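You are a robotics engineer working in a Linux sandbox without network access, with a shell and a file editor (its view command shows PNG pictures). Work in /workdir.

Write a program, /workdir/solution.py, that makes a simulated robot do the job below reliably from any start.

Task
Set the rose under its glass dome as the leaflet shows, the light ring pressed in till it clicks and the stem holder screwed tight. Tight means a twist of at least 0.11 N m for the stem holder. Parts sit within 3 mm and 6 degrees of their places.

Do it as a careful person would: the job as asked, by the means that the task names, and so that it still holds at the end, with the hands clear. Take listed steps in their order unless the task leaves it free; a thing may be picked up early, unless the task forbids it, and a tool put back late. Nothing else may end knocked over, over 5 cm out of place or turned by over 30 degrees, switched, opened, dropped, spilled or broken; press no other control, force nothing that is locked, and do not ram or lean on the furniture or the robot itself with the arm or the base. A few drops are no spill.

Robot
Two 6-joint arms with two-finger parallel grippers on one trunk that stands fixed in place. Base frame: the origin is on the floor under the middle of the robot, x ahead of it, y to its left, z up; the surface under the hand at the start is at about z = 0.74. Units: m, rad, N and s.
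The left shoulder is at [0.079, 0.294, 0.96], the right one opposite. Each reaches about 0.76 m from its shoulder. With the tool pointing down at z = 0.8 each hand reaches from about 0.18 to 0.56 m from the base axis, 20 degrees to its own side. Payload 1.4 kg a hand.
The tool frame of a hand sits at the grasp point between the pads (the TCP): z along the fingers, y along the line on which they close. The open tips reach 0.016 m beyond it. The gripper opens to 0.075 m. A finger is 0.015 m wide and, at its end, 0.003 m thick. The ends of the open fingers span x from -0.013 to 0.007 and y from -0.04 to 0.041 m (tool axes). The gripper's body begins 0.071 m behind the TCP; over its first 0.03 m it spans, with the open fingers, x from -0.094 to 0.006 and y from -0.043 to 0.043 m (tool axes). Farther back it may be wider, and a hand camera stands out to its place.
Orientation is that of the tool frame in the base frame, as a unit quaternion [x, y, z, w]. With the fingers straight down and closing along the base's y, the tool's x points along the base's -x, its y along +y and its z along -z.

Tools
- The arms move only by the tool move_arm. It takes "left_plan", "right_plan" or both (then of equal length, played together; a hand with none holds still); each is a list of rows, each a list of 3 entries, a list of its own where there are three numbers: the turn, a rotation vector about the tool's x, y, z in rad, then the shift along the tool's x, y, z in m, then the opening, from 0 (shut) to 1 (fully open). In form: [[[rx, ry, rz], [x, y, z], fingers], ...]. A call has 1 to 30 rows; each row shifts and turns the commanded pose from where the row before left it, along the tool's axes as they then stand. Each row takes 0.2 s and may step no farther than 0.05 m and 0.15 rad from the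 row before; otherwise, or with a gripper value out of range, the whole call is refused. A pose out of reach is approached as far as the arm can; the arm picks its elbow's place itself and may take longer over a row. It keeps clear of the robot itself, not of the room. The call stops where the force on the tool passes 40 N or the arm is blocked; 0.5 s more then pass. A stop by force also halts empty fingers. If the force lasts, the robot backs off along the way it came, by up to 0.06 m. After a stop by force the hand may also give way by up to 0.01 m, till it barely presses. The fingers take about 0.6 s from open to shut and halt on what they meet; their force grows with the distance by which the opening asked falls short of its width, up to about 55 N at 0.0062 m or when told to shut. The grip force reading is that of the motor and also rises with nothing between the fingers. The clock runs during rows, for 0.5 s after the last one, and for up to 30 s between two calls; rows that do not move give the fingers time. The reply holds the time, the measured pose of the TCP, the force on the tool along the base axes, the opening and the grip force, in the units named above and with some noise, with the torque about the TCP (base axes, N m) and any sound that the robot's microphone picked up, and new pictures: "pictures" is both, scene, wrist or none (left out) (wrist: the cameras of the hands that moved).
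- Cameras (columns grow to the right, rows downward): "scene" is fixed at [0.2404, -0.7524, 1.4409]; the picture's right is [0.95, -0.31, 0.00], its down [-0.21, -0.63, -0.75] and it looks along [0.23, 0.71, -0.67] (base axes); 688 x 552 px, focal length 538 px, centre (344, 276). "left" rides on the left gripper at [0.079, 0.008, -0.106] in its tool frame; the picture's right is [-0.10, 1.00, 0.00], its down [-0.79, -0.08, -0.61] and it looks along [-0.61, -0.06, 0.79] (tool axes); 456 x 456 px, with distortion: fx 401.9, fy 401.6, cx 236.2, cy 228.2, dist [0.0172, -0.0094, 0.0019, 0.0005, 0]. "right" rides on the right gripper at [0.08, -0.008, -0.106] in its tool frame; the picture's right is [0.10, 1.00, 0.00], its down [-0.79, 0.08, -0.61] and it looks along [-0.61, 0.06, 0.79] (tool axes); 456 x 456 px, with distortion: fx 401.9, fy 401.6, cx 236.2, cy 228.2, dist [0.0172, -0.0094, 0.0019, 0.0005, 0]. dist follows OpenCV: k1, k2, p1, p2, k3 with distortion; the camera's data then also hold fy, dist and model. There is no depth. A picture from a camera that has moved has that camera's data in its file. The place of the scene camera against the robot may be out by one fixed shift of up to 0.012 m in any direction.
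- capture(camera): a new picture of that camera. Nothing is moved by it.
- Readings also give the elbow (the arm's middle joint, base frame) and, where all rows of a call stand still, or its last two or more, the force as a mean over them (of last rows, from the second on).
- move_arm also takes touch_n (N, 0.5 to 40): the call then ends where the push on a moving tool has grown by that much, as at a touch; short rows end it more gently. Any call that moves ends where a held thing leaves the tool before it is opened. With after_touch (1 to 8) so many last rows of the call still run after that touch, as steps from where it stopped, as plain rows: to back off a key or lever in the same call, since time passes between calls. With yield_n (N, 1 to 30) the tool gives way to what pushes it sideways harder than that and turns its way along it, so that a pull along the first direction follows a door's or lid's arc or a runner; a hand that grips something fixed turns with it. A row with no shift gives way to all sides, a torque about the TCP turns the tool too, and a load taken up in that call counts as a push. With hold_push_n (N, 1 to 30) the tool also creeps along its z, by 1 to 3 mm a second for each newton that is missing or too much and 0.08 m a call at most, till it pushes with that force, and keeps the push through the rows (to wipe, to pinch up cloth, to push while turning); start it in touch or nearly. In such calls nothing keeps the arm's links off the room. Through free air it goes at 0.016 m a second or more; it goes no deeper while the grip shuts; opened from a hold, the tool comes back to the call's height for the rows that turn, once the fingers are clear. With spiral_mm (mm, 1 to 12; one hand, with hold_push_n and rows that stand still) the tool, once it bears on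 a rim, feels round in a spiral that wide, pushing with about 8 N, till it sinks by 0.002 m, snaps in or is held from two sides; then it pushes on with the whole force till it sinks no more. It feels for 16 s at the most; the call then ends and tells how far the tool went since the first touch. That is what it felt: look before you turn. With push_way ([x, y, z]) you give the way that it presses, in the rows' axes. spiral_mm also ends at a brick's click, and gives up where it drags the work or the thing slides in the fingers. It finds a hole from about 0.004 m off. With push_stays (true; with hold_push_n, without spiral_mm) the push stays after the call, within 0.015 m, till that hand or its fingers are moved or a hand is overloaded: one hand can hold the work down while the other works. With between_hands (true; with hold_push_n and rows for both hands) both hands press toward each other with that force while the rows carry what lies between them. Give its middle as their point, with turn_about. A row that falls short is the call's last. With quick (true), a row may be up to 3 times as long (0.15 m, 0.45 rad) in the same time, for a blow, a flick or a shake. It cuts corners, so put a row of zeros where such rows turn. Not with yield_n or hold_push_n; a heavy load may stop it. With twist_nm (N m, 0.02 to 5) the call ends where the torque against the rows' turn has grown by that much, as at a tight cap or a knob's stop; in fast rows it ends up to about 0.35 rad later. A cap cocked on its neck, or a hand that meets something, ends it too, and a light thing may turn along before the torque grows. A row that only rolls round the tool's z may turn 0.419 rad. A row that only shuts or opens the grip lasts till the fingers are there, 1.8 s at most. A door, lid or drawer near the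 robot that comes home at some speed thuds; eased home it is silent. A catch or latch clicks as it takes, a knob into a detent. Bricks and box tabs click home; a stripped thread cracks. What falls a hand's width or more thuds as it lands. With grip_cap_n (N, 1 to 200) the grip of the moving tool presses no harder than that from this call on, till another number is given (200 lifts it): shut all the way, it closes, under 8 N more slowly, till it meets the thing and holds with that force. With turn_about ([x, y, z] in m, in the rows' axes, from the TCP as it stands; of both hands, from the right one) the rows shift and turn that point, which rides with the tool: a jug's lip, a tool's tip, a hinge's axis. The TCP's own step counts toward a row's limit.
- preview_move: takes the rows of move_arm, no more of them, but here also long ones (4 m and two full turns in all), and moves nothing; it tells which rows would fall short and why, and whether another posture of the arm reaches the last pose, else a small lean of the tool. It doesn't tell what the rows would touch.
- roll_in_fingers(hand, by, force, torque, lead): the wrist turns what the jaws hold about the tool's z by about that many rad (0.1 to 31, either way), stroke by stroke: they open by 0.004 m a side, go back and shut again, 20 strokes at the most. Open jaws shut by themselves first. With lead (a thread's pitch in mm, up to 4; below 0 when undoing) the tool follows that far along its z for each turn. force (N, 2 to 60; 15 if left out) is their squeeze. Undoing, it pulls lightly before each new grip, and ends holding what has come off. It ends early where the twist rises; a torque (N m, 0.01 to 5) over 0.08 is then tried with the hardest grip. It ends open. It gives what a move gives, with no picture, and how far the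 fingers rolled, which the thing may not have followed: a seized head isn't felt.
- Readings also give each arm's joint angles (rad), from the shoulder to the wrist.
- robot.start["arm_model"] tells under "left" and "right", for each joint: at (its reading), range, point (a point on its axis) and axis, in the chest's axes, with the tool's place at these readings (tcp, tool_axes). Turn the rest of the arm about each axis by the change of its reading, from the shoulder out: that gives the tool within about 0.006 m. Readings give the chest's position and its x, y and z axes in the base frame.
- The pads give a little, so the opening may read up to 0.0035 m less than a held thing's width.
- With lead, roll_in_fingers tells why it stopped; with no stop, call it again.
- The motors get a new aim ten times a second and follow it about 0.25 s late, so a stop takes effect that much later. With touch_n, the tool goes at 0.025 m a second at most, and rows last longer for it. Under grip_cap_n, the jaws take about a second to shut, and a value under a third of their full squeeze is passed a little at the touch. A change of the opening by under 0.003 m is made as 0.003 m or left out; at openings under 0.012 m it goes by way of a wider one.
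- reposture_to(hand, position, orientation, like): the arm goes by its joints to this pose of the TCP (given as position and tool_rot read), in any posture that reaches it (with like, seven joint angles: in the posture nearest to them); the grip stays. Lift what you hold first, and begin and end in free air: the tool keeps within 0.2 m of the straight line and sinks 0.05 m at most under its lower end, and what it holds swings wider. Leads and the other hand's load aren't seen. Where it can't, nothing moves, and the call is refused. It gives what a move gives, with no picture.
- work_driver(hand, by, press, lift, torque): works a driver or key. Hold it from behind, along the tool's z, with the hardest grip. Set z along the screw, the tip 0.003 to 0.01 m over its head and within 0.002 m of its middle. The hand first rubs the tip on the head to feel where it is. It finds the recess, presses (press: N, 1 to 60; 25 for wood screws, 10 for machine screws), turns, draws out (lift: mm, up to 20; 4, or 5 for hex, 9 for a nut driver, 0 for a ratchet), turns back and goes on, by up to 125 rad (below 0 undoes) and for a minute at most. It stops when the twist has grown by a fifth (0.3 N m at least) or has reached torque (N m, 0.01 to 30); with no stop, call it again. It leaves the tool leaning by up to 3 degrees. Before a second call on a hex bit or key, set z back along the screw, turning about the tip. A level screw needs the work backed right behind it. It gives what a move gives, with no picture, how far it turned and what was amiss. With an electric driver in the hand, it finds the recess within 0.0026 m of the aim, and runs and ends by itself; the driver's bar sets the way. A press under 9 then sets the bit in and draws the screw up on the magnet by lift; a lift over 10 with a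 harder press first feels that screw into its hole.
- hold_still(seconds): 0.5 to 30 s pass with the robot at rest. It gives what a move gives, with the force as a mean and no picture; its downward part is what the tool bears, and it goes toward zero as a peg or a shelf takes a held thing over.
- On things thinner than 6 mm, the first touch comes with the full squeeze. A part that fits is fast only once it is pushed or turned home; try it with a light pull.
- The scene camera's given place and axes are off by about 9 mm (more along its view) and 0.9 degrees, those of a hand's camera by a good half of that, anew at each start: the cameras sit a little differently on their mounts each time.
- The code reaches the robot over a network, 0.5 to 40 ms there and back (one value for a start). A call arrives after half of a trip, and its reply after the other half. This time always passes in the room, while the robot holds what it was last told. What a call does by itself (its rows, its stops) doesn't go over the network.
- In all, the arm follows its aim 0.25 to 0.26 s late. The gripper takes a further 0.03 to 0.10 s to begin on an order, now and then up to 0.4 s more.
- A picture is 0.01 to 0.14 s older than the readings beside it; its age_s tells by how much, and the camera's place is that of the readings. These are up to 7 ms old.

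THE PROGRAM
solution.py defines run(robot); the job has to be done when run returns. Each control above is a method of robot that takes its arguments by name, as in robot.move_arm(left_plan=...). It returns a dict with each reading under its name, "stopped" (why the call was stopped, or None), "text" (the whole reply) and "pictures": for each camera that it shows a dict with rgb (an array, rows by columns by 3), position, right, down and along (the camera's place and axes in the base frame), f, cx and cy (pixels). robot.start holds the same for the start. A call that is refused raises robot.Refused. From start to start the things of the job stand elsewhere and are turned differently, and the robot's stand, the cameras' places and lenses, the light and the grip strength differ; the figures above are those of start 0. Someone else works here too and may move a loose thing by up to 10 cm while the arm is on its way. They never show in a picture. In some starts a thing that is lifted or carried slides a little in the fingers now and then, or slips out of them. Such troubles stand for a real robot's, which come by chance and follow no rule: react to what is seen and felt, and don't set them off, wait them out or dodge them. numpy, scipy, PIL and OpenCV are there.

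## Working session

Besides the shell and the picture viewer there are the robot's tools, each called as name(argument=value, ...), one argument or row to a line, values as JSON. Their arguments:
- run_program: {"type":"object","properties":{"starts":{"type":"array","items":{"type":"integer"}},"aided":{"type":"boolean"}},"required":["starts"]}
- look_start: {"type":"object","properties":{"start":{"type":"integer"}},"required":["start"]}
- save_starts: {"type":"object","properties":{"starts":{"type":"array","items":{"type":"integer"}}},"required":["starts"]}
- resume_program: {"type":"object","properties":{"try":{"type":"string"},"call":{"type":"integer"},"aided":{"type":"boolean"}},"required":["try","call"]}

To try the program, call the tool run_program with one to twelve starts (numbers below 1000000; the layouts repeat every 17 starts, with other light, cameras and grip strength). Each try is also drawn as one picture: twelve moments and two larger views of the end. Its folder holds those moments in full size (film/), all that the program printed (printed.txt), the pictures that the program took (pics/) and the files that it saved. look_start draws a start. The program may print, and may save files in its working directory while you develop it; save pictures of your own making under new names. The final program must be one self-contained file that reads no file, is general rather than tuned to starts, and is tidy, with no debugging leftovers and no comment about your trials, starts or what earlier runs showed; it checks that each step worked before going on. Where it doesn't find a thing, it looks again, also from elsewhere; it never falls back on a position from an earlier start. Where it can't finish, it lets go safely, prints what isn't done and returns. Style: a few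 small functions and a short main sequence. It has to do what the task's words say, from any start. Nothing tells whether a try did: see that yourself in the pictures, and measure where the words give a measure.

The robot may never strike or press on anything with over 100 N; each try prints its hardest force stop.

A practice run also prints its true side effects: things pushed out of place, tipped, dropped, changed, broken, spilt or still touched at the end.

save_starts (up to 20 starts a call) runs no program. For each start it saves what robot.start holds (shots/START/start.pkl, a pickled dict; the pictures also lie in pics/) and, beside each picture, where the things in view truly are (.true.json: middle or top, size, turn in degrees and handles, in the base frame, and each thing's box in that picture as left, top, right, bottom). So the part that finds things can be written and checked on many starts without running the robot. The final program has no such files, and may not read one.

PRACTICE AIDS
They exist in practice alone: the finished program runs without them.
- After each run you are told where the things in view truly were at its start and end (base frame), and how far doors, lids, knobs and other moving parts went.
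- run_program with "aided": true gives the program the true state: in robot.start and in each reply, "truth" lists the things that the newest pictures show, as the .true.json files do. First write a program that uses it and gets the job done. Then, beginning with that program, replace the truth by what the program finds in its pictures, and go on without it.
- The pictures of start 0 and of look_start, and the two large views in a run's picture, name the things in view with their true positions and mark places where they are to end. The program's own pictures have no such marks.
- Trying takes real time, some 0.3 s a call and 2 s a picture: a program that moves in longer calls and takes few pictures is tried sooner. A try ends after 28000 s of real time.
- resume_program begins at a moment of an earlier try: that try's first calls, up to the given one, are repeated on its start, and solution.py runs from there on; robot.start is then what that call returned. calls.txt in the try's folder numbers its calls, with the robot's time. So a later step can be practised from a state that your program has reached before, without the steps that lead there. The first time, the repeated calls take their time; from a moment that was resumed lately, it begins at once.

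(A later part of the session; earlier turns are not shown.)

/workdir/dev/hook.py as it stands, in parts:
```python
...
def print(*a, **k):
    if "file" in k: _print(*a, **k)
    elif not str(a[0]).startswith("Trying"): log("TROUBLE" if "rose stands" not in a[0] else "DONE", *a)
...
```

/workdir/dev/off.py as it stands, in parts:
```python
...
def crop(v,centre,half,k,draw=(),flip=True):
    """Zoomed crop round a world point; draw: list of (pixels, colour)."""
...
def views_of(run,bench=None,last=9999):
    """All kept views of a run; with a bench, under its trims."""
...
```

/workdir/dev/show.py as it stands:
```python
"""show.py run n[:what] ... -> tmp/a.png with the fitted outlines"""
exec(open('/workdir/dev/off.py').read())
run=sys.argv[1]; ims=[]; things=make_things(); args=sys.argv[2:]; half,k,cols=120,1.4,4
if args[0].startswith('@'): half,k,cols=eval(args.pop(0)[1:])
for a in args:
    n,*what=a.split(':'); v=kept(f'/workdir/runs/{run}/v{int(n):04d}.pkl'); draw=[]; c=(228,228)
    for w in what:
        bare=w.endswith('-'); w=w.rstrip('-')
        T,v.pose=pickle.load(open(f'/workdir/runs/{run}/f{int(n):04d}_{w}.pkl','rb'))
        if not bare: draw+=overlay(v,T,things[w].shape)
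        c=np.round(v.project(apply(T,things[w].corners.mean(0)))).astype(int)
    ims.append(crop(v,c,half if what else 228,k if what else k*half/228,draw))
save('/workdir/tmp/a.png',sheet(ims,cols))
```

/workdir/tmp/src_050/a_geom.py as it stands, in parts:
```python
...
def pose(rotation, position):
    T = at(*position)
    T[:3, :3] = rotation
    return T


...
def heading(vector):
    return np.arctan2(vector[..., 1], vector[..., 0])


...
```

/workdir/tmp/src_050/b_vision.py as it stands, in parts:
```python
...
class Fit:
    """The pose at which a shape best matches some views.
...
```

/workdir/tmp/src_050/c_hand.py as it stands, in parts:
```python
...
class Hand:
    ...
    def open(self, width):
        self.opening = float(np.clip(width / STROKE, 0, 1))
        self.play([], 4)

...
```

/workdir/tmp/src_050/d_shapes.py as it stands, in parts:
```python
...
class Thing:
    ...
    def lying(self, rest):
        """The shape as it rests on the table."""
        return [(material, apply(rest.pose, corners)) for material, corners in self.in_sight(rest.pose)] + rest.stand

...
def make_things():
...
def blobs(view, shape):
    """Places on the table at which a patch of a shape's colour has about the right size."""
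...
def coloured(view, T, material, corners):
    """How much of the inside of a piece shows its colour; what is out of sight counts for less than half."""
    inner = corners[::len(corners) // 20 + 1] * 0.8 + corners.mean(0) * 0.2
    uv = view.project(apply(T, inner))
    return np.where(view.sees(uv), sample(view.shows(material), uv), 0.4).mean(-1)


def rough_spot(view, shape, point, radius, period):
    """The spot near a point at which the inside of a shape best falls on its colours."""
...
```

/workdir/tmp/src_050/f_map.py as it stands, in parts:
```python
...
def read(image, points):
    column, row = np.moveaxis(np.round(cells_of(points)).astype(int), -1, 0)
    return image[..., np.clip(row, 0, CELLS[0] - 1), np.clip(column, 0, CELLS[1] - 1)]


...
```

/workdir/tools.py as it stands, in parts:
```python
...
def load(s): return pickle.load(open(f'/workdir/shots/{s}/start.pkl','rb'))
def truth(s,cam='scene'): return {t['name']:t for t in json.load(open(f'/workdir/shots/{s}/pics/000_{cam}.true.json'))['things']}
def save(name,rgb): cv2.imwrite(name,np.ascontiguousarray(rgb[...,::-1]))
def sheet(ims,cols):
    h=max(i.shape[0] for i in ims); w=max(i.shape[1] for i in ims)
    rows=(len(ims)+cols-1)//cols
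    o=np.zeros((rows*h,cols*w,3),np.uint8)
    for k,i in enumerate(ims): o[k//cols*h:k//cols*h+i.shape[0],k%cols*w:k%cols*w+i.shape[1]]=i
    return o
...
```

```bash
cd /workdir && cat > tmp/u9.py <<'EOF'
exec(open('/workdir/dev/off.py').read())
for run in ('050_start42','050_start45'):
    ims=[]; pl=make_things()['plinth']; print(run)
    for v in views_of(run,None,110):
        if v.hand.name!='right': continue
        t=v.truth['marble plinth']; P=np.array(t['centre']); shape=pl.lying(pl.rests[0]); out=[]
        for p in blobs(v,shape):
            f=Fit([v],shape,rough_spot(v,shape,p,pl.radius,360),(30,30,20,5,5,12),(14,10,6,4,3))
            if f.count>20: out.append('n%d s%.2f w%.2f c%.2f yaw%d'%(f.count,f.share,f.whole,coloured(v,f.pose,*shape[2]),np.degrees(heading(f.pose[:3,0]))))
        if out or v.n>65: print(' ',v.n,t['yaw'],'d%.2f'%norm(v.pose[:3,3]-P),out)
        if v.n>65 and len(ims)<6: ims.append(crop(v,P,100,1.25))
    save(f'/workdir/tmp/a{run[-2:]}.png',sheet(ims,6))
save('/workdir/tmp/a.png',np.vstack([cv2.imread(f'/workdir/tmp/a{n}.png')[...,::-1] for n in (42,45)]))
EOF
python tmp/u9.py
```

```text
050_start42
  43 121.0 d0.73 ['n21 s0.12 w0.63 c0.40 yaw-28']
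  49 121.0 d0.59 ['n52 s0.83 w0.28 c0.40 yaw82']
  61 121.0 d0.61 ['n54 s0.69 w0.32 c0.00 yaw17']
  64 121.0 d0.69 ['n32 s0.08 w1.00 c0.00 yaw-50']
  66 121.0 d0.84 ['n29 s0.10 w0.68 c0.40 yaw-86']
  69 121.0 d0.40 []
  71 121.0 d0.46 ['n133 s0.89 w0.40 c0.40 yaw-175']
  73 121.0 d0.44 ['n44 s0.25 w0.43 c0.57 yaw130']
  75 121.0 d0.61 []
  78 121.0 d0.46 ['n151 s0.90 w0.55 c0.40 yaw106']
  80 121.0 d0.51 []
  83 121.0 d0.40 []
  85 121.0 d0.46 ['n130 s0.90 w0.39 c0.40 yaw138']
  87 121.0 d0.43 ['n38 s0.25 w0.37 c0.40 yaw142']
  89 121.0 d0.61 []
  92 121.0 d0.46 ['n150 s0.89 w0.55 c0.40 yaw88']
  94 121.0 d0.51 []
  97 121.0 d0.40 []
  99 121.0 d0.46 ['n131 s0.90 w0.39 c0.40 yaw155']
  101 121.0 d0.43 ['n51 s0.31 w0.38 c0.57 yaw129']
  103 121.0 d0.61 []
  106 121.0 d0.46 ['n153 s0.91 w0.55 c0.40 yaw109']
  108 121.0 d0.51 []
050_start45
  42 69.0 d0.69 ['n23 s0.10 w0.54 c0.40 yaw87']
  48 69.0 d0.55 ['n63 s0.62 w0.41 c0.40 yaw118']
  52 69.0 d0.56 ['n22 s0.17 w0.35 c0.40 yaw-175']
  54 69.0 d0.53 ['n22 s0.13 w0.60 c0.40 yaw-78']
  58 69.0 d0.47 ['n22 s0.28 w0.28 c0.40 yaw81']
  60 69.0 d0.59 ['n51 s0.54 w0.37 c0.57 yaw109']
  68 69.0 d0.38 []
  70 69.0 d0.43 ['n169 s0.61 w0.75 c0.38 yaw70']
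  72 69.0 d0.41 ['n110 s0.71 w0.43 c0.40 yaw-140']
  74 69.0 d0.57 ['n119 s0.64 w0.86 c0.25 yaw68']
  77 69.0 d0.43 ['n22 s0.08 w0.75 c0.40 yaw109', 'n137 s0.65 w0.66 c0.35 yaw140']
  79 69.0 d0.47 ['n87 s0.51 w0.59 c0.50 yaw70']
  82 69.0 d0.38 []
  84 69.0 d0.43 ['n161 s0.66 w0.65 c0.40 yaw-127', 'n25 s0.15 w0.59 c0.25 yaw178']
  86 69.0 d0.41 ['n107 s0.72 w0.42 c0.40 yaw71']
  88 69.0 d0.57 ['n111 s0.61 w0.82 c0.28 yaw104']
  91 69.0 d0.43 ['n24 s0.08 w0.76 c0.40 yaw97', 'n128 s0.63 w0.64 c0.40 yaw79']
  93 69.0 d0.47 ['n65 s0.47 w0.48 c0.30 yaw156']
  96 69.0 d0.38 []
  98 69.0 d0.43 ['n157 s0.66 w0.63 c0.40 yaw-128', 'n24 s0.15 w0.60 c0.30 yaw173']
  100 69.0 d0.41 ['n101 s0.70 w0.41 c0.40 yaw48']
  102 69.0 d0.57 ['n103 s0.59 w0.79 c0.20 yaw126']
  105 69.0 d0.43 ['n27 s0.09 w0.82 c0.35 yaw107', 'n137 s0.67 w0.64 c0.40 yaw78']
  107 69.0 d0.47 ['n90 s0.54 w0.59 c0.75 yaw70']
```

```bash
cd /workdir && ./r 050_start47 1150 1301 150 | grep -v " plinth: "; echo; ./r 050_start36 780 1057 150 | grep -v " plinth: "
```

```text
1154  v1150 l dome part: -0.8 0.4 -0.7 -0 -0 0 n=343 s=0.65 w=1.00
1154  v1154 l dome part: -0.8 0.4 -0.7 -0 -0 0 n=343 s=0.65 w=1.00
1154  v1150 l sprig part: -0.2 0.2 0 0 -0 1 n=67 s=0.44 w=0.99
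1154  v1154 l sprig part: -0.2 0.2 0 0 -0 1 n=67 s=0.44 w=0.99
1154  sprig again -0.4 -0.2 58.4 0 0 -178.8 True T:00 y181 t0 z59-74
1154  v1150 l rose part: 0.2 0.4 0.2 0.3 -0.2 0.9 n=126 s=0.61 w=0.99
1154  v1154 l rose part: 0.2 0.4 0.2 0.3 -0.2 0.9 n=126 s=0.61 w=0.99
1154  rose again -0.7 -0.5 59.3 -4.4 -1.4 -103.9 True T:12 y330 t4 z60-149
1154  SAT dome 0.9 0.2 -0.7 -0 0 -105 True T:11 y97 t0 z21-186
1154  frozen dome
1154  plan plate right 2 47.0 0.44 -0.01 True
1166  v1166 r plate: 0.9 1.5 3.7 -0.1 -0.3 0.5 n=166 s=0.79 w=0.75
1185  grip plate w 2.4 F 18.4 off 0.2 0 -0.8 0.2 -0.2 0
1188  plan plate right 2 47.0 0.44 -0.01 True
1193  v1193 r plate in hand: 4.6 7.8 4.4 15.9 -10.7 0.2 n=55 s=0.72 w=0.67
1215  v1211 r plate part: 1.5 5.5 -1.4 10.9 -6.8 -0.1 n=92 s=0.70 w=0.72
1215  v1215 l plate part: 1.5 5.5 -1.4 10.9 -6.8 -0.1 n=92 s=0.70 w=0.72
1215  miss 4.4 -9.1 21.2 -14.5 1.2 0.7 T:-0-51 y3 t15 z47-74
1215  AGAIN out of the right arms reach
1219  plan plate right 2 47.0 0.44 -0.02 True
1225  v1225 r plate in hand: 1.7 -1.5 1.3 0.1 0.2 0.4 n=28 s=0.32 w=0.73
1225  AGAIN out of the right arms reach
1234  v1234 r plate in hand: 1 1.6 0.5 1 -1.4 -1.6 n=17 s=0.25 w=0.63
1248  plan plate right 2 47.0 0.44 -0.02 True
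1256  v1256 r plate: -0.5 -0.8 3 0.1 -0 0.4 n=98 s=0.47 w=0.73
1256  AGAIN the plate is not where it was seen
1279  plan plate right 7 110.0 0.32 0.16 False
1286  v1286 r plate: -10.7 -9.1 18.6 -0 -0.2 -0.4 n=109 s=0.82 w=0.99
1286  AGAIN the plate is not where it was seen
1290  unreachable plate
1290  AGAIN the plate is out of reach
1292  unreachable plate
1292  AGAIN the plate is out of reach
1294  unreachable plate
1294  AGAIN the plate is out of reach
1296  unreachable plate
1296  AGAIN the plate is out of reach
1298  TROUBLE Giving up: the plate could not be put in its place
1300  TROUBLE Not done: plate
1301  END ring=T:00 y147 t0 z24-37 moss=T:00 y67 t0 z24-48 holder=T:00 y81 t0 z48-82 sprig=T:00 y181 t0 z59-74 rose=T:22 y330 t4 z60-149 dome=T:01 y98

784  plan rose right 3 90.0 0.36 0.09 False
789  v789 r rose: 4.3 -0.3 1.1 0.1 0.1 -1.3 n=117 s=0.67 w=0.99
803  grip rose w 35.3 F 4.1 off 1.1 0 -1.1 0.5 -0.2 -0.5
804  plan rose right 3 90.0 0.36 0.09 False
806  AGAIN the rose is not in the fingers
819  plan rose left 9 62.0 0.45 -0.09 True
826  v826 l rose: 8.6 -4.2 -4.1 -0 0 -9.5 n=114 s=0.55 w=1.00
844  grip rose w 32.4 F 3.6 off -1.2 0 -1 0.4 -0.1 -0.1
844  AGAIN the rose is not in the fingers
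861  plan rose left 10 68.0 0.44 -0.09 True
866  v866 l rose: 16.8 -5.5 -5 -0 0 -16.3 n=126 s=0.61 w=0.97
882  grip rose w 32.4 F 4.2 off 0.8 0 -1 0.7 0.3 0.1
882  AGAIN the rose is not in the fingers
899  plan rose left 11 74.0 0.45 -0.09 True
904  v904 l rose: 16.3 -7.2 -5.7 -0 0 -16.7 n=137 s=0.69 w=0.91
919  grip rose w 32.4 F 3.3 off -0.7 0 -0.9 0.4 0.1 -0
919  AGAIN the rose is not in the fingers
936  plan rose right 5 55.0 0.45 -0.09 True
942  v942 r rose: -8.5 11 -3.3 0 -0 8.8 n=113 s=0.73 w=0.99
956  grip rose w 33.5 F 5.8 off -0 0 0.2 0.2 -0.2 -0.1
958  plan rose right 5 55.0 0.45 -0.09 True
962  v962 r rose in hand: -0.4 0.5 -1.7 -0.2 -0.2 0.6 n=53 s=0.53 w=0.65
977  v972 l rose part: 13.6 -1.7 1.3 -0.4 -2.1 -0.6 n=13 s=0.10 w=0.74
977  v977 l rose part: 13.6 -1.7 1.3 -0.4 -2.1 -0.6 n=13 s=0.10 w=0.74
977  AGAIN the rose is not where it should be
986  v986 r rose in hand: 6.9 -2 -2 -1.6 0.7 -6.1 n=56 s=0.56 w=0.66
1010  plan rose left 8 56.0 0.45 -0.09 True
1019  v1019 l rose: -5.7 -6.7 0.7 0 -0 3.9 n=72 s=0.35 w=1.00
1019  AGAIN the rose is not where it was seen
1031  plan rose right 6 45.0 0.45 -0.09 True
1038  v1038 r rose: 0.5 17 -2.8 -0 0 6.2 n=95 s=0.66 w=0.99
1038  AGAIN the rose is not where it was seen
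1047  plan rose left 7 50.0 0.45 -0.09 True
1052  v1052 l rose: -3.7 2.7 -1 0 -0 4.6 n=60 s=0.30 w=0.99
1052  AGAIN the rose is not where it was seen
1054  TROUBLE Giving up: the rose could not be put in its place
1056  TROUBLE Not done: rose dome plate
1057  END ring=T:00 y246 t0 z24-37 moss=T:-1-1 y256 t0 z24-48 holder=T:00 y40 t0 z48-82 sprig=T:00 y0 t0 z59-74 rose=T:231-39 y180 t73 z-23-52 dome=T:
```

View /workdir/tmp/a.png

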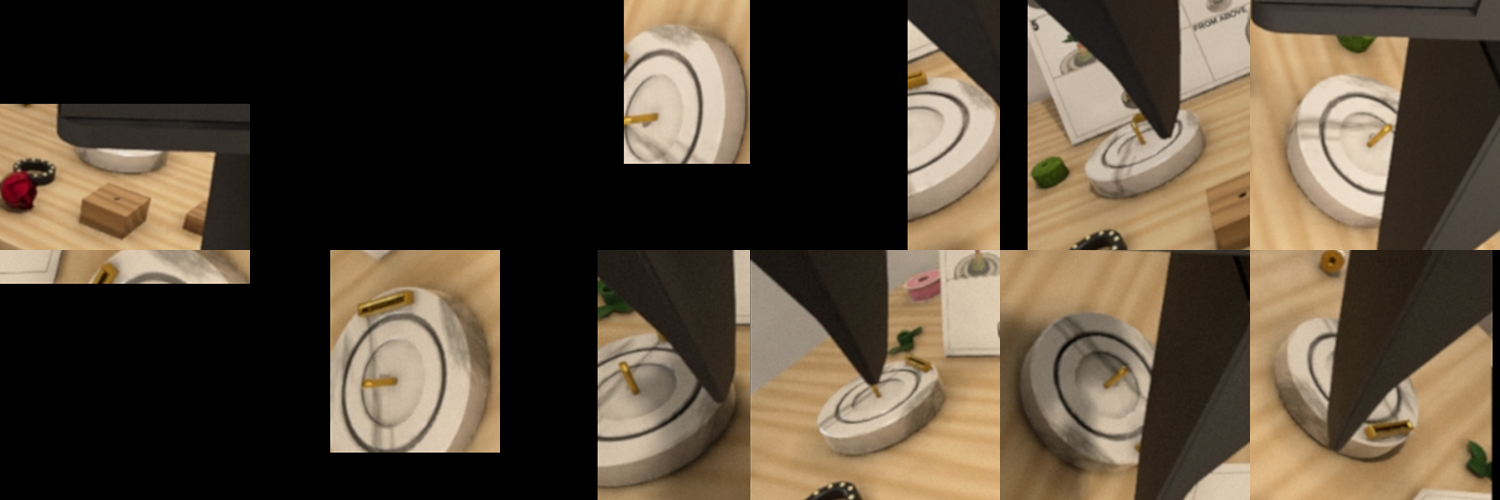

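```bash
cd /workdir && python dev/show.py 050_start36 @130,1.15,5 826:rose 866:rose 904:rose 942:rose 1019:rose 789:rose 962:rose 972:rose 977:rose 1052:rose && cp tmp/a.png tmp/b.png && python - <<'EOF'
import pickle
for n in (789,826,866,904,942,962,977,1019,1052):
    o=pickle.load(open(f'/workdir/runs/050_start36/v{n:04d}.pkl','rb')); print(n,o['truth']['rose head'])
EOF
```

```text
789 {'name': 'rose head', 'centre': [0.257, -0.131, 0.761], 'size': [0.043, 0.043, 0.085], 'yaw': -137.0, 'tilt': 90, 'foot_top_z': [0.74, 0.783]}
826 {'name': 'rose head', 'centre': [0.344, 0.063, 0.755], 'size': [0.043, 0.043, 0.085], 'yaw': -34.0, 'tilt': 73, 'foot_top_z': [0.717, 0.792]}
866 {'name': 'rose head', 'centre': [0.344, 0.064, 0.755], 'size': [0.043, 0.043, 0.085], 'yaw': -35.0, 'tilt': 73, 'foot_top_z': [0.717, 0.792]}
904 {'name': 'rose head', 'centre': [0.345, 0.062, 0.755], 'size': [0.043, 0.043, 0.085], 'yaw': -35.0, 'tilt': 73, 'foot_top_z': [0.717, 0.792]}
942 {'name': 'rose head', 'centre': [0.344, 0.063, 0.755], 'size': [0.043, 0.043, 0.085], 'yaw': -36.0, 'tilt': 73, 'foot_top_z': [0.717, 0.792]}
962 {'name': 'rose head', 'centre': [0.453, -0.081, 0.885], 'size': [0.043, 0.043, 0.085], 'yaw': 25.0, 'tilt': 29, 'foot_top_z': [0.835, 0.935]}
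977 {'name': 'rose head', 'centre': [0.452, -0.084, 0.889], 'size': [0.043, 0.043, 0.085], 'yaw': 25.0, 'tilt': 28, 'foot_top_z': [0.838, 0.939]}
1019 {'name': 'rose head', 'centre': [0.336, 0.117, 0.755], 'size': [0.043, 0.043, 0.085], 'yaw': -51.0, 'tilt': 73, 'foot_top_z': [0.717, 0.792]}
1052 {'name': 'rose head', 'centre': [0.336, 0.117, 0.755], 'size': [0.043, 0.043, 0.085], 'yaw': -51.0, 'tilt': 73, 'foot_top_z': [0.717, 0.792]}
```

```bash
cd /workdir && wc -l src/*.py && cat src/a_geom.py src/b_vision.py
```

```text
  160 src/a_geom.py
  240 src/b_vision.py
  189 src/c_hand.py
  192 src/d_shapes.py
   70 src/e_calib.py
   79 src/f_map.py
  224 src/g_bench.py
  172 src/h_plan.py
  165 src/i_work.py
  363 src/j_build.py
   16 src/k_main.py
 1870 total
"""Assemble the rose keepsake as its leaflet shows.

The hands first map the table and calibrate themselves on the plinth. Each part is then found
by fitting its outline in the hand cameras, picked up, lined up while both cameras watch, seated
and checked. Poses are 4x4 matrices in the base frame, often stacked; lengths are in metres.
"""
from collections import Counter, namedtuple
from contextlib import suppress
from itertools import pairwise

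import cv2
import numpy as np
from numpy import radians
from numpy.linalg import inv, norm
from scipy.spatial.distance import cdist
from scipy.spatial.transform import Rotation

TABLE = 0.74


class Trouble(Exception):
    """A step did not work out."""


# ---------------------------------------------------------------- geometry

def turn(i, j, angle):
    T = np.zeros(np.shape(angle) + (4, 4)) + np.eye(4)
    T[..., i, i] = T[..., j, j] = np.cos(angle)
    T[..., j, i], T[..., i, j] = np.sin(angle), -np.sin(angle)
    return T


def rx(angle):
    return turn(1, 2, angle)


def ry(angle):
    return turn(2, 0, angle)


def rz(angle):
    return turn(0, 1, angle)


def at(x=0.0, y=0.0, z=0.0):
    T = np.zeros(np.broadcast(x, y, z).shape + (4, 4)) + np.eye(4)
    T[..., 0, 3], T[..., 1, 3], T[..., 2, 3] = x, y, z
    return T


def pose(rotation, position):
    T = at(*position)
    T[:3, :3] = rotation
    return T


def nudge(step):
    """The pose for a shift and a rotation vector."""
    return pose(cv2.Rodrigues(np.array(step[3:6], float))[0], step[:3])


def step_of(T):
    return np.r_[T[:3, 3], Rotation.from_matrix(T[:3, :3]).as_rotvec()]


def apply(T, points):
    moved = np.atleast_2d(points) @ T[..., :3, :3].swapaxes(-1, -2) + T[..., None, :3, 3]
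    return moved[..., 0, :] if np.ndim(points) == 1 else moved


def heading(vector):
    return np.arctan2(vector[..., 1], vector[..., 0])


def lean(T):
    """Angle between the z axis of a pose and the vertical."""
    return np.arccos(np.clip(T[..., 2, 2], -1, 1))


def pointing(yaw, tilt):
    """A tool that points down, faces `yaw` and is tipped that way by `tilt`, camera underneath."""
    return rz(yaw) @ ry(np.pi - tilt)


def combinations(*axes):
    return [a.ravel() for a in np.meshgrid(*axes, indexing="ij")]


def around(step):
    """Angles all round, so many degrees apart."""
    return radians(np.arange(0, 360, step))


def lathe(*profile, n=36):
    """Points of a round body, from (radius, height) pairs in mm."""
    a = np.arange(n) * 2 * np.pi / n
    return np.vstack([np.c_[r * np.cos(a), r * np.sin(a), np.full(n, z)] for r, z in profile]) / 1000


def block(xs, ys, zs):
    """Corners of a box, from its extents in mm."""
    return np.transpose(combinations(xs, ys, zs)) / 1000


# ---------------------------------------------------------------- arm kinematics

LOWEST = np.array([-2.5, -1.536, -1.05, -3.1, -1.536, -2.059])
HIGHEST = np.array([2.5, 2.059, 1.483, -0.035, 1.536, 2.059])
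UPPER_ARM, FOREARM, WRIST = 0.264, (0.245, 0, 0.06), 0.074
FLANGE = at(-0.044, 0, -0.1663) @ ry(np.pi)


def shoulder(side):
    """Where an arm stands; side is 1 for the left arm, -1 for the right."""
    return np.array([0.06, 0.3 * side, 0.96])


def links(side, q):
    """Frames of the six joints and of the tool."""
    q = np.moveaxis(q, -1, 0)
    frames = [at(*shoulder(side)) @ rz(q[0])]
    for link in (at(0.02) @ ry(q[1]), at(z=UPPER_ARM) @ ry(q[2]), at(*FOREARM) @ ry(q[3]),
                 at(z=-WRIST) @ rx(q[4]), rz(q[5]), FLANGE):
        frames.append(frames[-1] @ link)
    return np.array(frames)


def joints_for(side, T):
    """Joint angles that put the tool at T; with a stretched elbow where the arm is too short."""
    flange = T @ inv(FLANGE)
    centre = flange[..., :3, 3] - shoulder(side)
    R = rz(-heading(centre)) @ flange
    pitch = np.arctan2(R[..., 0, 2], R[..., 2, 2])
    out = norm(centre[..., :2], axis=-1) - 0.02 + WRIST * np.sin(pitch)
    up = centre[..., 2] + WRIST * np.cos(pitch)
    forearm = norm(FOREARM)
    bend = np.arccos(np.clip((out ** 2 + up ** 2 - UPPER_ARM ** 2 - forearm ** 2) / (2 * UPPER_ARM * forearm), -1, 1))
    upper = np.arctan2(out, up) - np.arctan2(forearm * np.sin(bend), UPPER_ARM + forearm * np.cos(bend))
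    elbow = bend - np.arctan2(FOREARM[0], FOREARM[2])
    return np.stack([heading(centre), upper, elbow, pitch - upper - elbow,
                     -np.arcsin(np.clip(R[..., 1, 2], -1, 1)), np.arctan2(R[..., 1, 0], R[..., 1, 1])], -1)


def joint_room(q):
    """How far the joints are from their limits and from a stretched elbow."""
    return np.minimum(q - LOWEST, HIGHEST - q).min(-1)


def sag(side, q):
    """How far elbow and wrist bend under the weight of the hand."""
    frames = links(side, q)
    weight = apply(frames[6], (-0.044, 0, -0.12))
    bent = np.zeros(np.shape(q))
    for joint, axis, softness in ((2, 1, 0.035), (3, 1, 0.13), (4, 0, 0.13)):
        way, lever = frames[joint][..., :2, axis], weight[..., :2] - frames[joint][..., :2, 3]
        bent[..., joint] = softness * (way[..., 1] * lever[..., 0] - way[..., 0] * lever[..., 1])
    return bent


# ---------------------------------------------------------------- pictures

def tint(rgb):
    """Log red/green and log green/blue relative to the table's wood, and log brightness."""
    level = np.log(rgb + 8)
    return level[..., 0] - level[..., 1] - 0.14, level[..., 1] - level[..., 2] - 0.28, level[..., 1]


def balanced(rgb):
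    """The picture, smoothed and rid of the camera's colour cast where it shows enough of the table."""
    rgb = cv2.GaussianBlur(rgb.astype(np.float32), (0, 0), 0.7)
    a, b, l = tint(rgb[::4, ::4])
    wood = (np.abs(a) < 0.12) & (np.abs(b) < 0.12) & (l > 4.9)
    if wood.sum() > 500:
        rgb *= np.exp([-np.median(a[wood]), 0, np.median(b[wood])]).astype(np.float32)
    return rgb


# For each material: a score that is high on it, and the score at which it begins.
MATERIALS = {
    "brass": (lambda a, b, l: b + 2 * np.minimum(a, 0) - 2 * np.maximum(a - 0.35, 0), 0.36),
    "green": (lambda a, b, l: 0.15 * np.minimum(b, 0.8) - a, 0.22),
    "red": (lambda a, b, l: a - 0.5 * b, 0.4),
    "marble": (lambda a, b, l: -b - np.maximum(4.4 - l, 0), 0.1),
    "black": (lambda a, b, l: 0.5 * (4.6 - l) - np.hypot(a + 0.14, b + 0.28), -0.08),
    "finger": (lambda a, b, l: 5 - l, 0.5),
    "hole": (lambda a, b, l: 5 - l, 0.7),
    "oak": (lambda a, b, l: 1.5 * a + 0.25 * (5.2 - l), 0.14),
    "glass": (lambda a, b, l: -l, None),
    "table": (lambda a, b, l: -np.maximum(np.hypot(a, b), 0.2 * (5.3 - l)), -0.08),
    "wood": (lambda a, b, l: -np.hypot(a - 0.05, 0.7 * (b - 0.11)), -0.17),
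}


def sample(image, uv):
    flat = uv.reshape(-1, 2).astype(np.float32)
    rows = np.resize(flat, (len(flat) // 256 + 1, 256, 2))
    values = cv2.remap(image, rows, None, cv2.INTER_LINEAR, borderMode=cv2.BORDER_REPLICATE)
    return values.reshape(-1, *image.shape[2:])[:len(flat)].reshape(uv.shape[:-1] + image.shape[2:])


def fill(image, points, value):
    cv2.fillConvexPoly(image, cv2.convexHull(np.round(np.clip(points, -2e4, 2e4)).astype(np.int32)), value)


def disc(radius):
    return cv2.getStructuringElement(cv2.MORPH_ELLIPSE, (2 * radius + 1,) * 2)


class View:
    """One picture of a hand camera, with the state of both arms when it was taken."""

    def __init__(self, hand, picture):
        self.hand, self.q, self.width = hand, hand.q, hand.width
        self.arms = [(arm, arm.q, arm.width) for arm in (hand, hand.other)]
        self.focal = np.array([picture["f"], picture.get("fy", picture["f"])])
        self.centre = np.array([picture["cx"], picture["cy"]]) - 0.5
        self.lens = np.array(picture.get("dist", np.zeros(5)), float)
        self.rgb, self.masks, self.solids = balanced(picture["rgb"]), {}, []
        self.place()

    def place(self):
        """Put the camera where the present calibration has it, and mask the robot."""
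        self.pose = self.hand.camera(self.q)
        self.clear = np.ones(self.rgb.shape[:2], np.uint8)
        self.clear[int(self.project(apply(self.hand.frames(self.q)[6], (7e-3, 0, -0.062)))[1]):] = 0
        for arm, q, width in self.arms:
            pieces = [apply(arm.frames(q)[6], finger) for finger in both_fingers(FINGER, width)]
            if arm is not self.hand:
                pieces += [centre + radius * BALL for centre, radius in zip(*arm.balls(q, width)) if radius > 0.0095]
            for piece in pieces:
                if ((piece - self.pose[:3, 3]) @ self.pose[:3, 2]).min() > 0.02:
                    fill(self.clear, self.project(piece), 0)
        self.clear = cv2.erode(self.clear, disc(2), borderValue=0)

    def pixels(self, points):
        """Pixels of points that are given in the camera's frame."""
        xy = points[..., :2] / np.maximum(points[..., 2:], 1e-3)
        x, y = xy[..., 0], xy[..., 1]
        r = np.minimum(x * x + y * y, 1.5)
        k1, k2, p1, p2 = self.lens[:4]
        skew = np.stack([2 * p1 * x * y + p2 * (r + 2 * x * x), p1 * (r + 2 * y * y) + 2 * p2 * x * y], -1)
        return (xy * (1 + k1 * r + k2 * r * r)[..., None] + skew) * self.focal + self.centre

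    def project(self, points):
        return self.pixels((points - self.pose[:3, 3]) @ self.pose[:3, :3])

    def sees(self, uv):
        return sample(self.clear, uv) > 0

    def on_level(self, uv, z):
        """The point at height z that is seen at a pixel."""
        ray = self.pose[:3, :3] @ np.r_[(uv - self.centre) / self.focal, 1]
        return self.pose[:3, 3] + ray * (z - self.pose[2, 3]) / min(ray[2], -0.02)

    def shows(self, material):
        if material not in self.masks:
            score, threshold = MATERIALS[material]
            if material == "hole":
                ground = tint(cv2.medianBlur(np.clip(self.rgb, 0, 255).astype(np.uint8), 21).astype(np.float32))
                threshold = np.where(MATERIALS["oak"][0](*ground) > 0.03, score(*ground) + 0.5, np.inf)
            self.masks[material] = (score(*tint(self.rgb)) > threshold).astype(np.uint8)
        return self.masks[material]


# ---------------------------------------------------------------- fitting shapes to pictures

def outline(view, C, corners, gap):
    """Points along the outline of a convex piece at pose C in the camera, with their normals."""
    uv = view.pixels(apply(C, corners))
    first = cv2.convexHull(uv.astype(np.float32), returnPoints=False).ravel()
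    second = np.roll(first, -1)
    edge = uv[second] - uv[first]
    length = norm(edge, axis=1) + 1e-9
    run = np.r_[0, np.cumsum(length)]
    along = np.arange(gap / 2, run[-1], max(gap, run[-1] / 200))
    k = np.searchsorted(run, along) - 1
    share = ((along - run[k]) / length[k])[:, None]
    points = corners[first[k]] * (1 - share) + corners[second[k]] * share
    return points, np.c_[edge[k, 1], -edge[k, 0]] / length[k, None]


def find_edges(view, uv, normal, material, reach):
    """Offsets along the normals at which the material ends, and which of them are sound."""
    score, threshold = MATERIALS[material]
    t = np.arange(-reach - 3, reach + 3.1, 0.5)
    profile = score(*tint(sample(view.rgb, uv[:, None] + normal[:, None] * t[:, None])))
    if threshold is not None:
        profile = np.clip(profile, threshold - 0.4, threshold + 0.4)
    fall = (profile[:, :-6] - profile[:, 6:]) * np.exp(-0.35 * (t[3:-3] / reach) ** 2)
    rough = t[6:-6][fall[:, 3:-3].argmax(1)]
    across = uv[:, None] + normal[:, None] * (rough[:, None] + np.arange(-3, 3.1, 0.5))[..., None]
    colours = sample(view.rgb, across)
    inner, outer = colours[:, :2].mean(1), colours[:, -2:].mean(1)
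    jump = (inner - outer)[:, None]
    cover = np.clip(((colours - outer[:, None]) * jump).sum(-1) / ((jump ** 2).sum(-1) + 1), 0, 1)
    within, beyond = score(*tint(inner)), score(*tint(outer))
    sound = view.sees(across).all(1) & (within - beyond > 0.08)
    if material in ("black", "oak", "hole"):
        sound &= within > threshold - 0.25
    elif material != "glass":
        sound &= (within > threshold) & (beyond < threshold)
    if material == "marble":
        sound &= (tint(outer)[1] < 0.2) & (tint(outer)[2] > 4.4)
    return rough + cover.sum(1) / 2 - 3.25, sound


def find_lines(view, uv, normal, width, reach):
    """Offsets along the normals of a dark line on a pale ground, and which of them are sound."""
    def green(offsets):
        return sample(view.rgb, uv[:, None] + normal[:, None] * offsets[..., None])[..., 1] + 8

    t = np.tile(np.arange(-reach, reach + 0.1, 0.5), (len(uv), 1))
    side = width[:, None] + 1.5
    depth = np.minimum(green(t + side), green(t - side)) * 3 / (green(t) + green(t + side / 4) + green(t - side / 4))
    rough = t[0][depth.argmax(1)]
    across = rough[:, None] + np.linspace(-1, 1, 25) * (side + 0.5)
    level = green(across)
    dip = np.clip(1 - level / np.linspace(level[:, 0], level[:, -1], 25).T, 0, 1)
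    dip = np.clip(dip / (dip.max(1, keepdims=True) + 1e-6) - 0.3, 0, 0.4) + 1e-9
    yellow = tint(sample(view.rgb, uv[:, None] + normal[:, None] * across[..., None]))[1].max(1)
    sound = (depth.max(1) > 1.2) & (level[:, [0, -1]].min(1) > 83) & (yellow < 0.2)
    return (dip * across).sum(1) / dip.sum(1), sound & view.sees(uv + normal * rough[:, None])


def outside(uv, hulls):
    """Which pixels lie clear of some convex polygons."""
    clear = np.ones(len(uv), bool)
    for hull in hulls:
        near = ((uv > hull.min((0, 1)) - 2) & (uv < hull.max((0, 1)) + 2)).all(1) & clear
        clear[near] = [cv2.pointPolygonTest(hull, p, True) < -1.5 for p in uv[near].tolist()]
    return clear


def match_shape(view, T, shape, reach, behind=()):
    """A shape's visible outline points, their normals, where the picture has them, which of them
    are sound, and how many points the whole outline has.

    A shape is a list of convex pieces, each with its material. `behind` lists solids that may hide it.
    """
    C = inv(view.pose) @ T
    shape = shape if C[2, 3] > 0.05 else []
    hulls = [(kind, corners, cv2.convexHull(view.pixels(apply(C, corners)).astype(np.float32)))
             for kind, corners in shape]
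    covers = [cv2.convexHull(view.project(solid).astype(np.float32)) for solid in behind]
    found, total = [(np.zeros((0, 3)), np.zeros((0, 2)), np.zeros((0, 2)), np.zeros(0, bool))], 1
    for material, corners in shape:
        points, normal = outline(view, C, corners, 2.5)
        uv = view.pixels(apply(C, points))
        kin = ("red", "green") if material in ("red", "green") else (material,)
        bare = outside(uv, [hull for kind, other, hull in hulls if kind in kin and other is not corners])
        total += bare.sum()
        bare &= view.sees(uv)
        bare[bare] = outside(uv[bare], covers)
        points, normal, uv = points[bare], normal[bare], uv[bare]
        if not len(uv):
            continue
        if material == "groove":
            width = np.abs(((view.pixels(apply(C, points * (1.06, 1.06, 1))) - uv) * normal).sum(1))
            offset, sound = find_lines(view, uv, normal, width, reach)
        else:
            offset, sound = find_edges(view, uv, normal, material, reach + 3 * (material == "red"))
        found.append((points, normal * (0.35 if material == "red" else 1), uv + normal * offset[:, None], sound))
    return [np.concatenate(column) for column in zip(*found)] + [total]


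class Fit:
    """The pose at which a shape best matches some views.

    `spread` is how far the true pose may be from the guess, in mm and degrees along the guess's axes;
    `give` is a strain that the shape may be under, to either side.
    `whole` is the part of the outline that is in sight, `share` the part of that which the pictures
    confirm, `count` the number of such points. `free` is the pose with little regard to the guess.
    """

    def __init__(self, views, shape, guess, spread, reaches=(10, 6, 4, 3), behind=(), give=0):
        def strained(x):
            return guess @ nudge(x) @ (np.eye(4) + x[6] * give)

        prior = np.diag(np.r_[np.array(spread[:3]) / 1000, radians(spread[3:]), 1] ** -2.0)
        x = np.zeros(7)
        for reach in reaches:
            matches = [match_shape(view, strained(x), shape, reach, behind) for view in views]
            for _ in range(3):
                poses = np.array([strained(x + step) for step in 1e-5 * np.eye(8, 7, -1)])
                misses = np.concatenate([((view.project(apply(poses, points[ok])) - target[ok]) * normal[ok]).sum(-1)
                                         for view, (points, normal, target, ok, _) in zip(views, matches)], -1)
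                miss, slope = misses[0], (misses[1:] - misses[0]).T / 1e-5
                weight = 0.5 / (1 + (miss / max(0.7, reach / 3)) ** 2)
                information, pull = slope.T @ (slope * weight[:, None]), slope.T @ (weight * miss)
                self.free = guess @ nudge(x - np.linalg.solve(information + prior / 9, pull + prior @ x / 9))
                x = x - np.linalg.solve(information + prior, pull + prior @ x)
            if not len(miss):
                break
        visible = sum(len(match[0]) for match in matches)
        self.pose, self.information, self.count = guess @ nudge(x), information[:6, :6], int((np.abs(miss) < 1.5).sum())
        self.share, self.whole = self.count / max(1, visible), visible / sum(match[4] for match in matches)
        self.drawn = strained(x)
```

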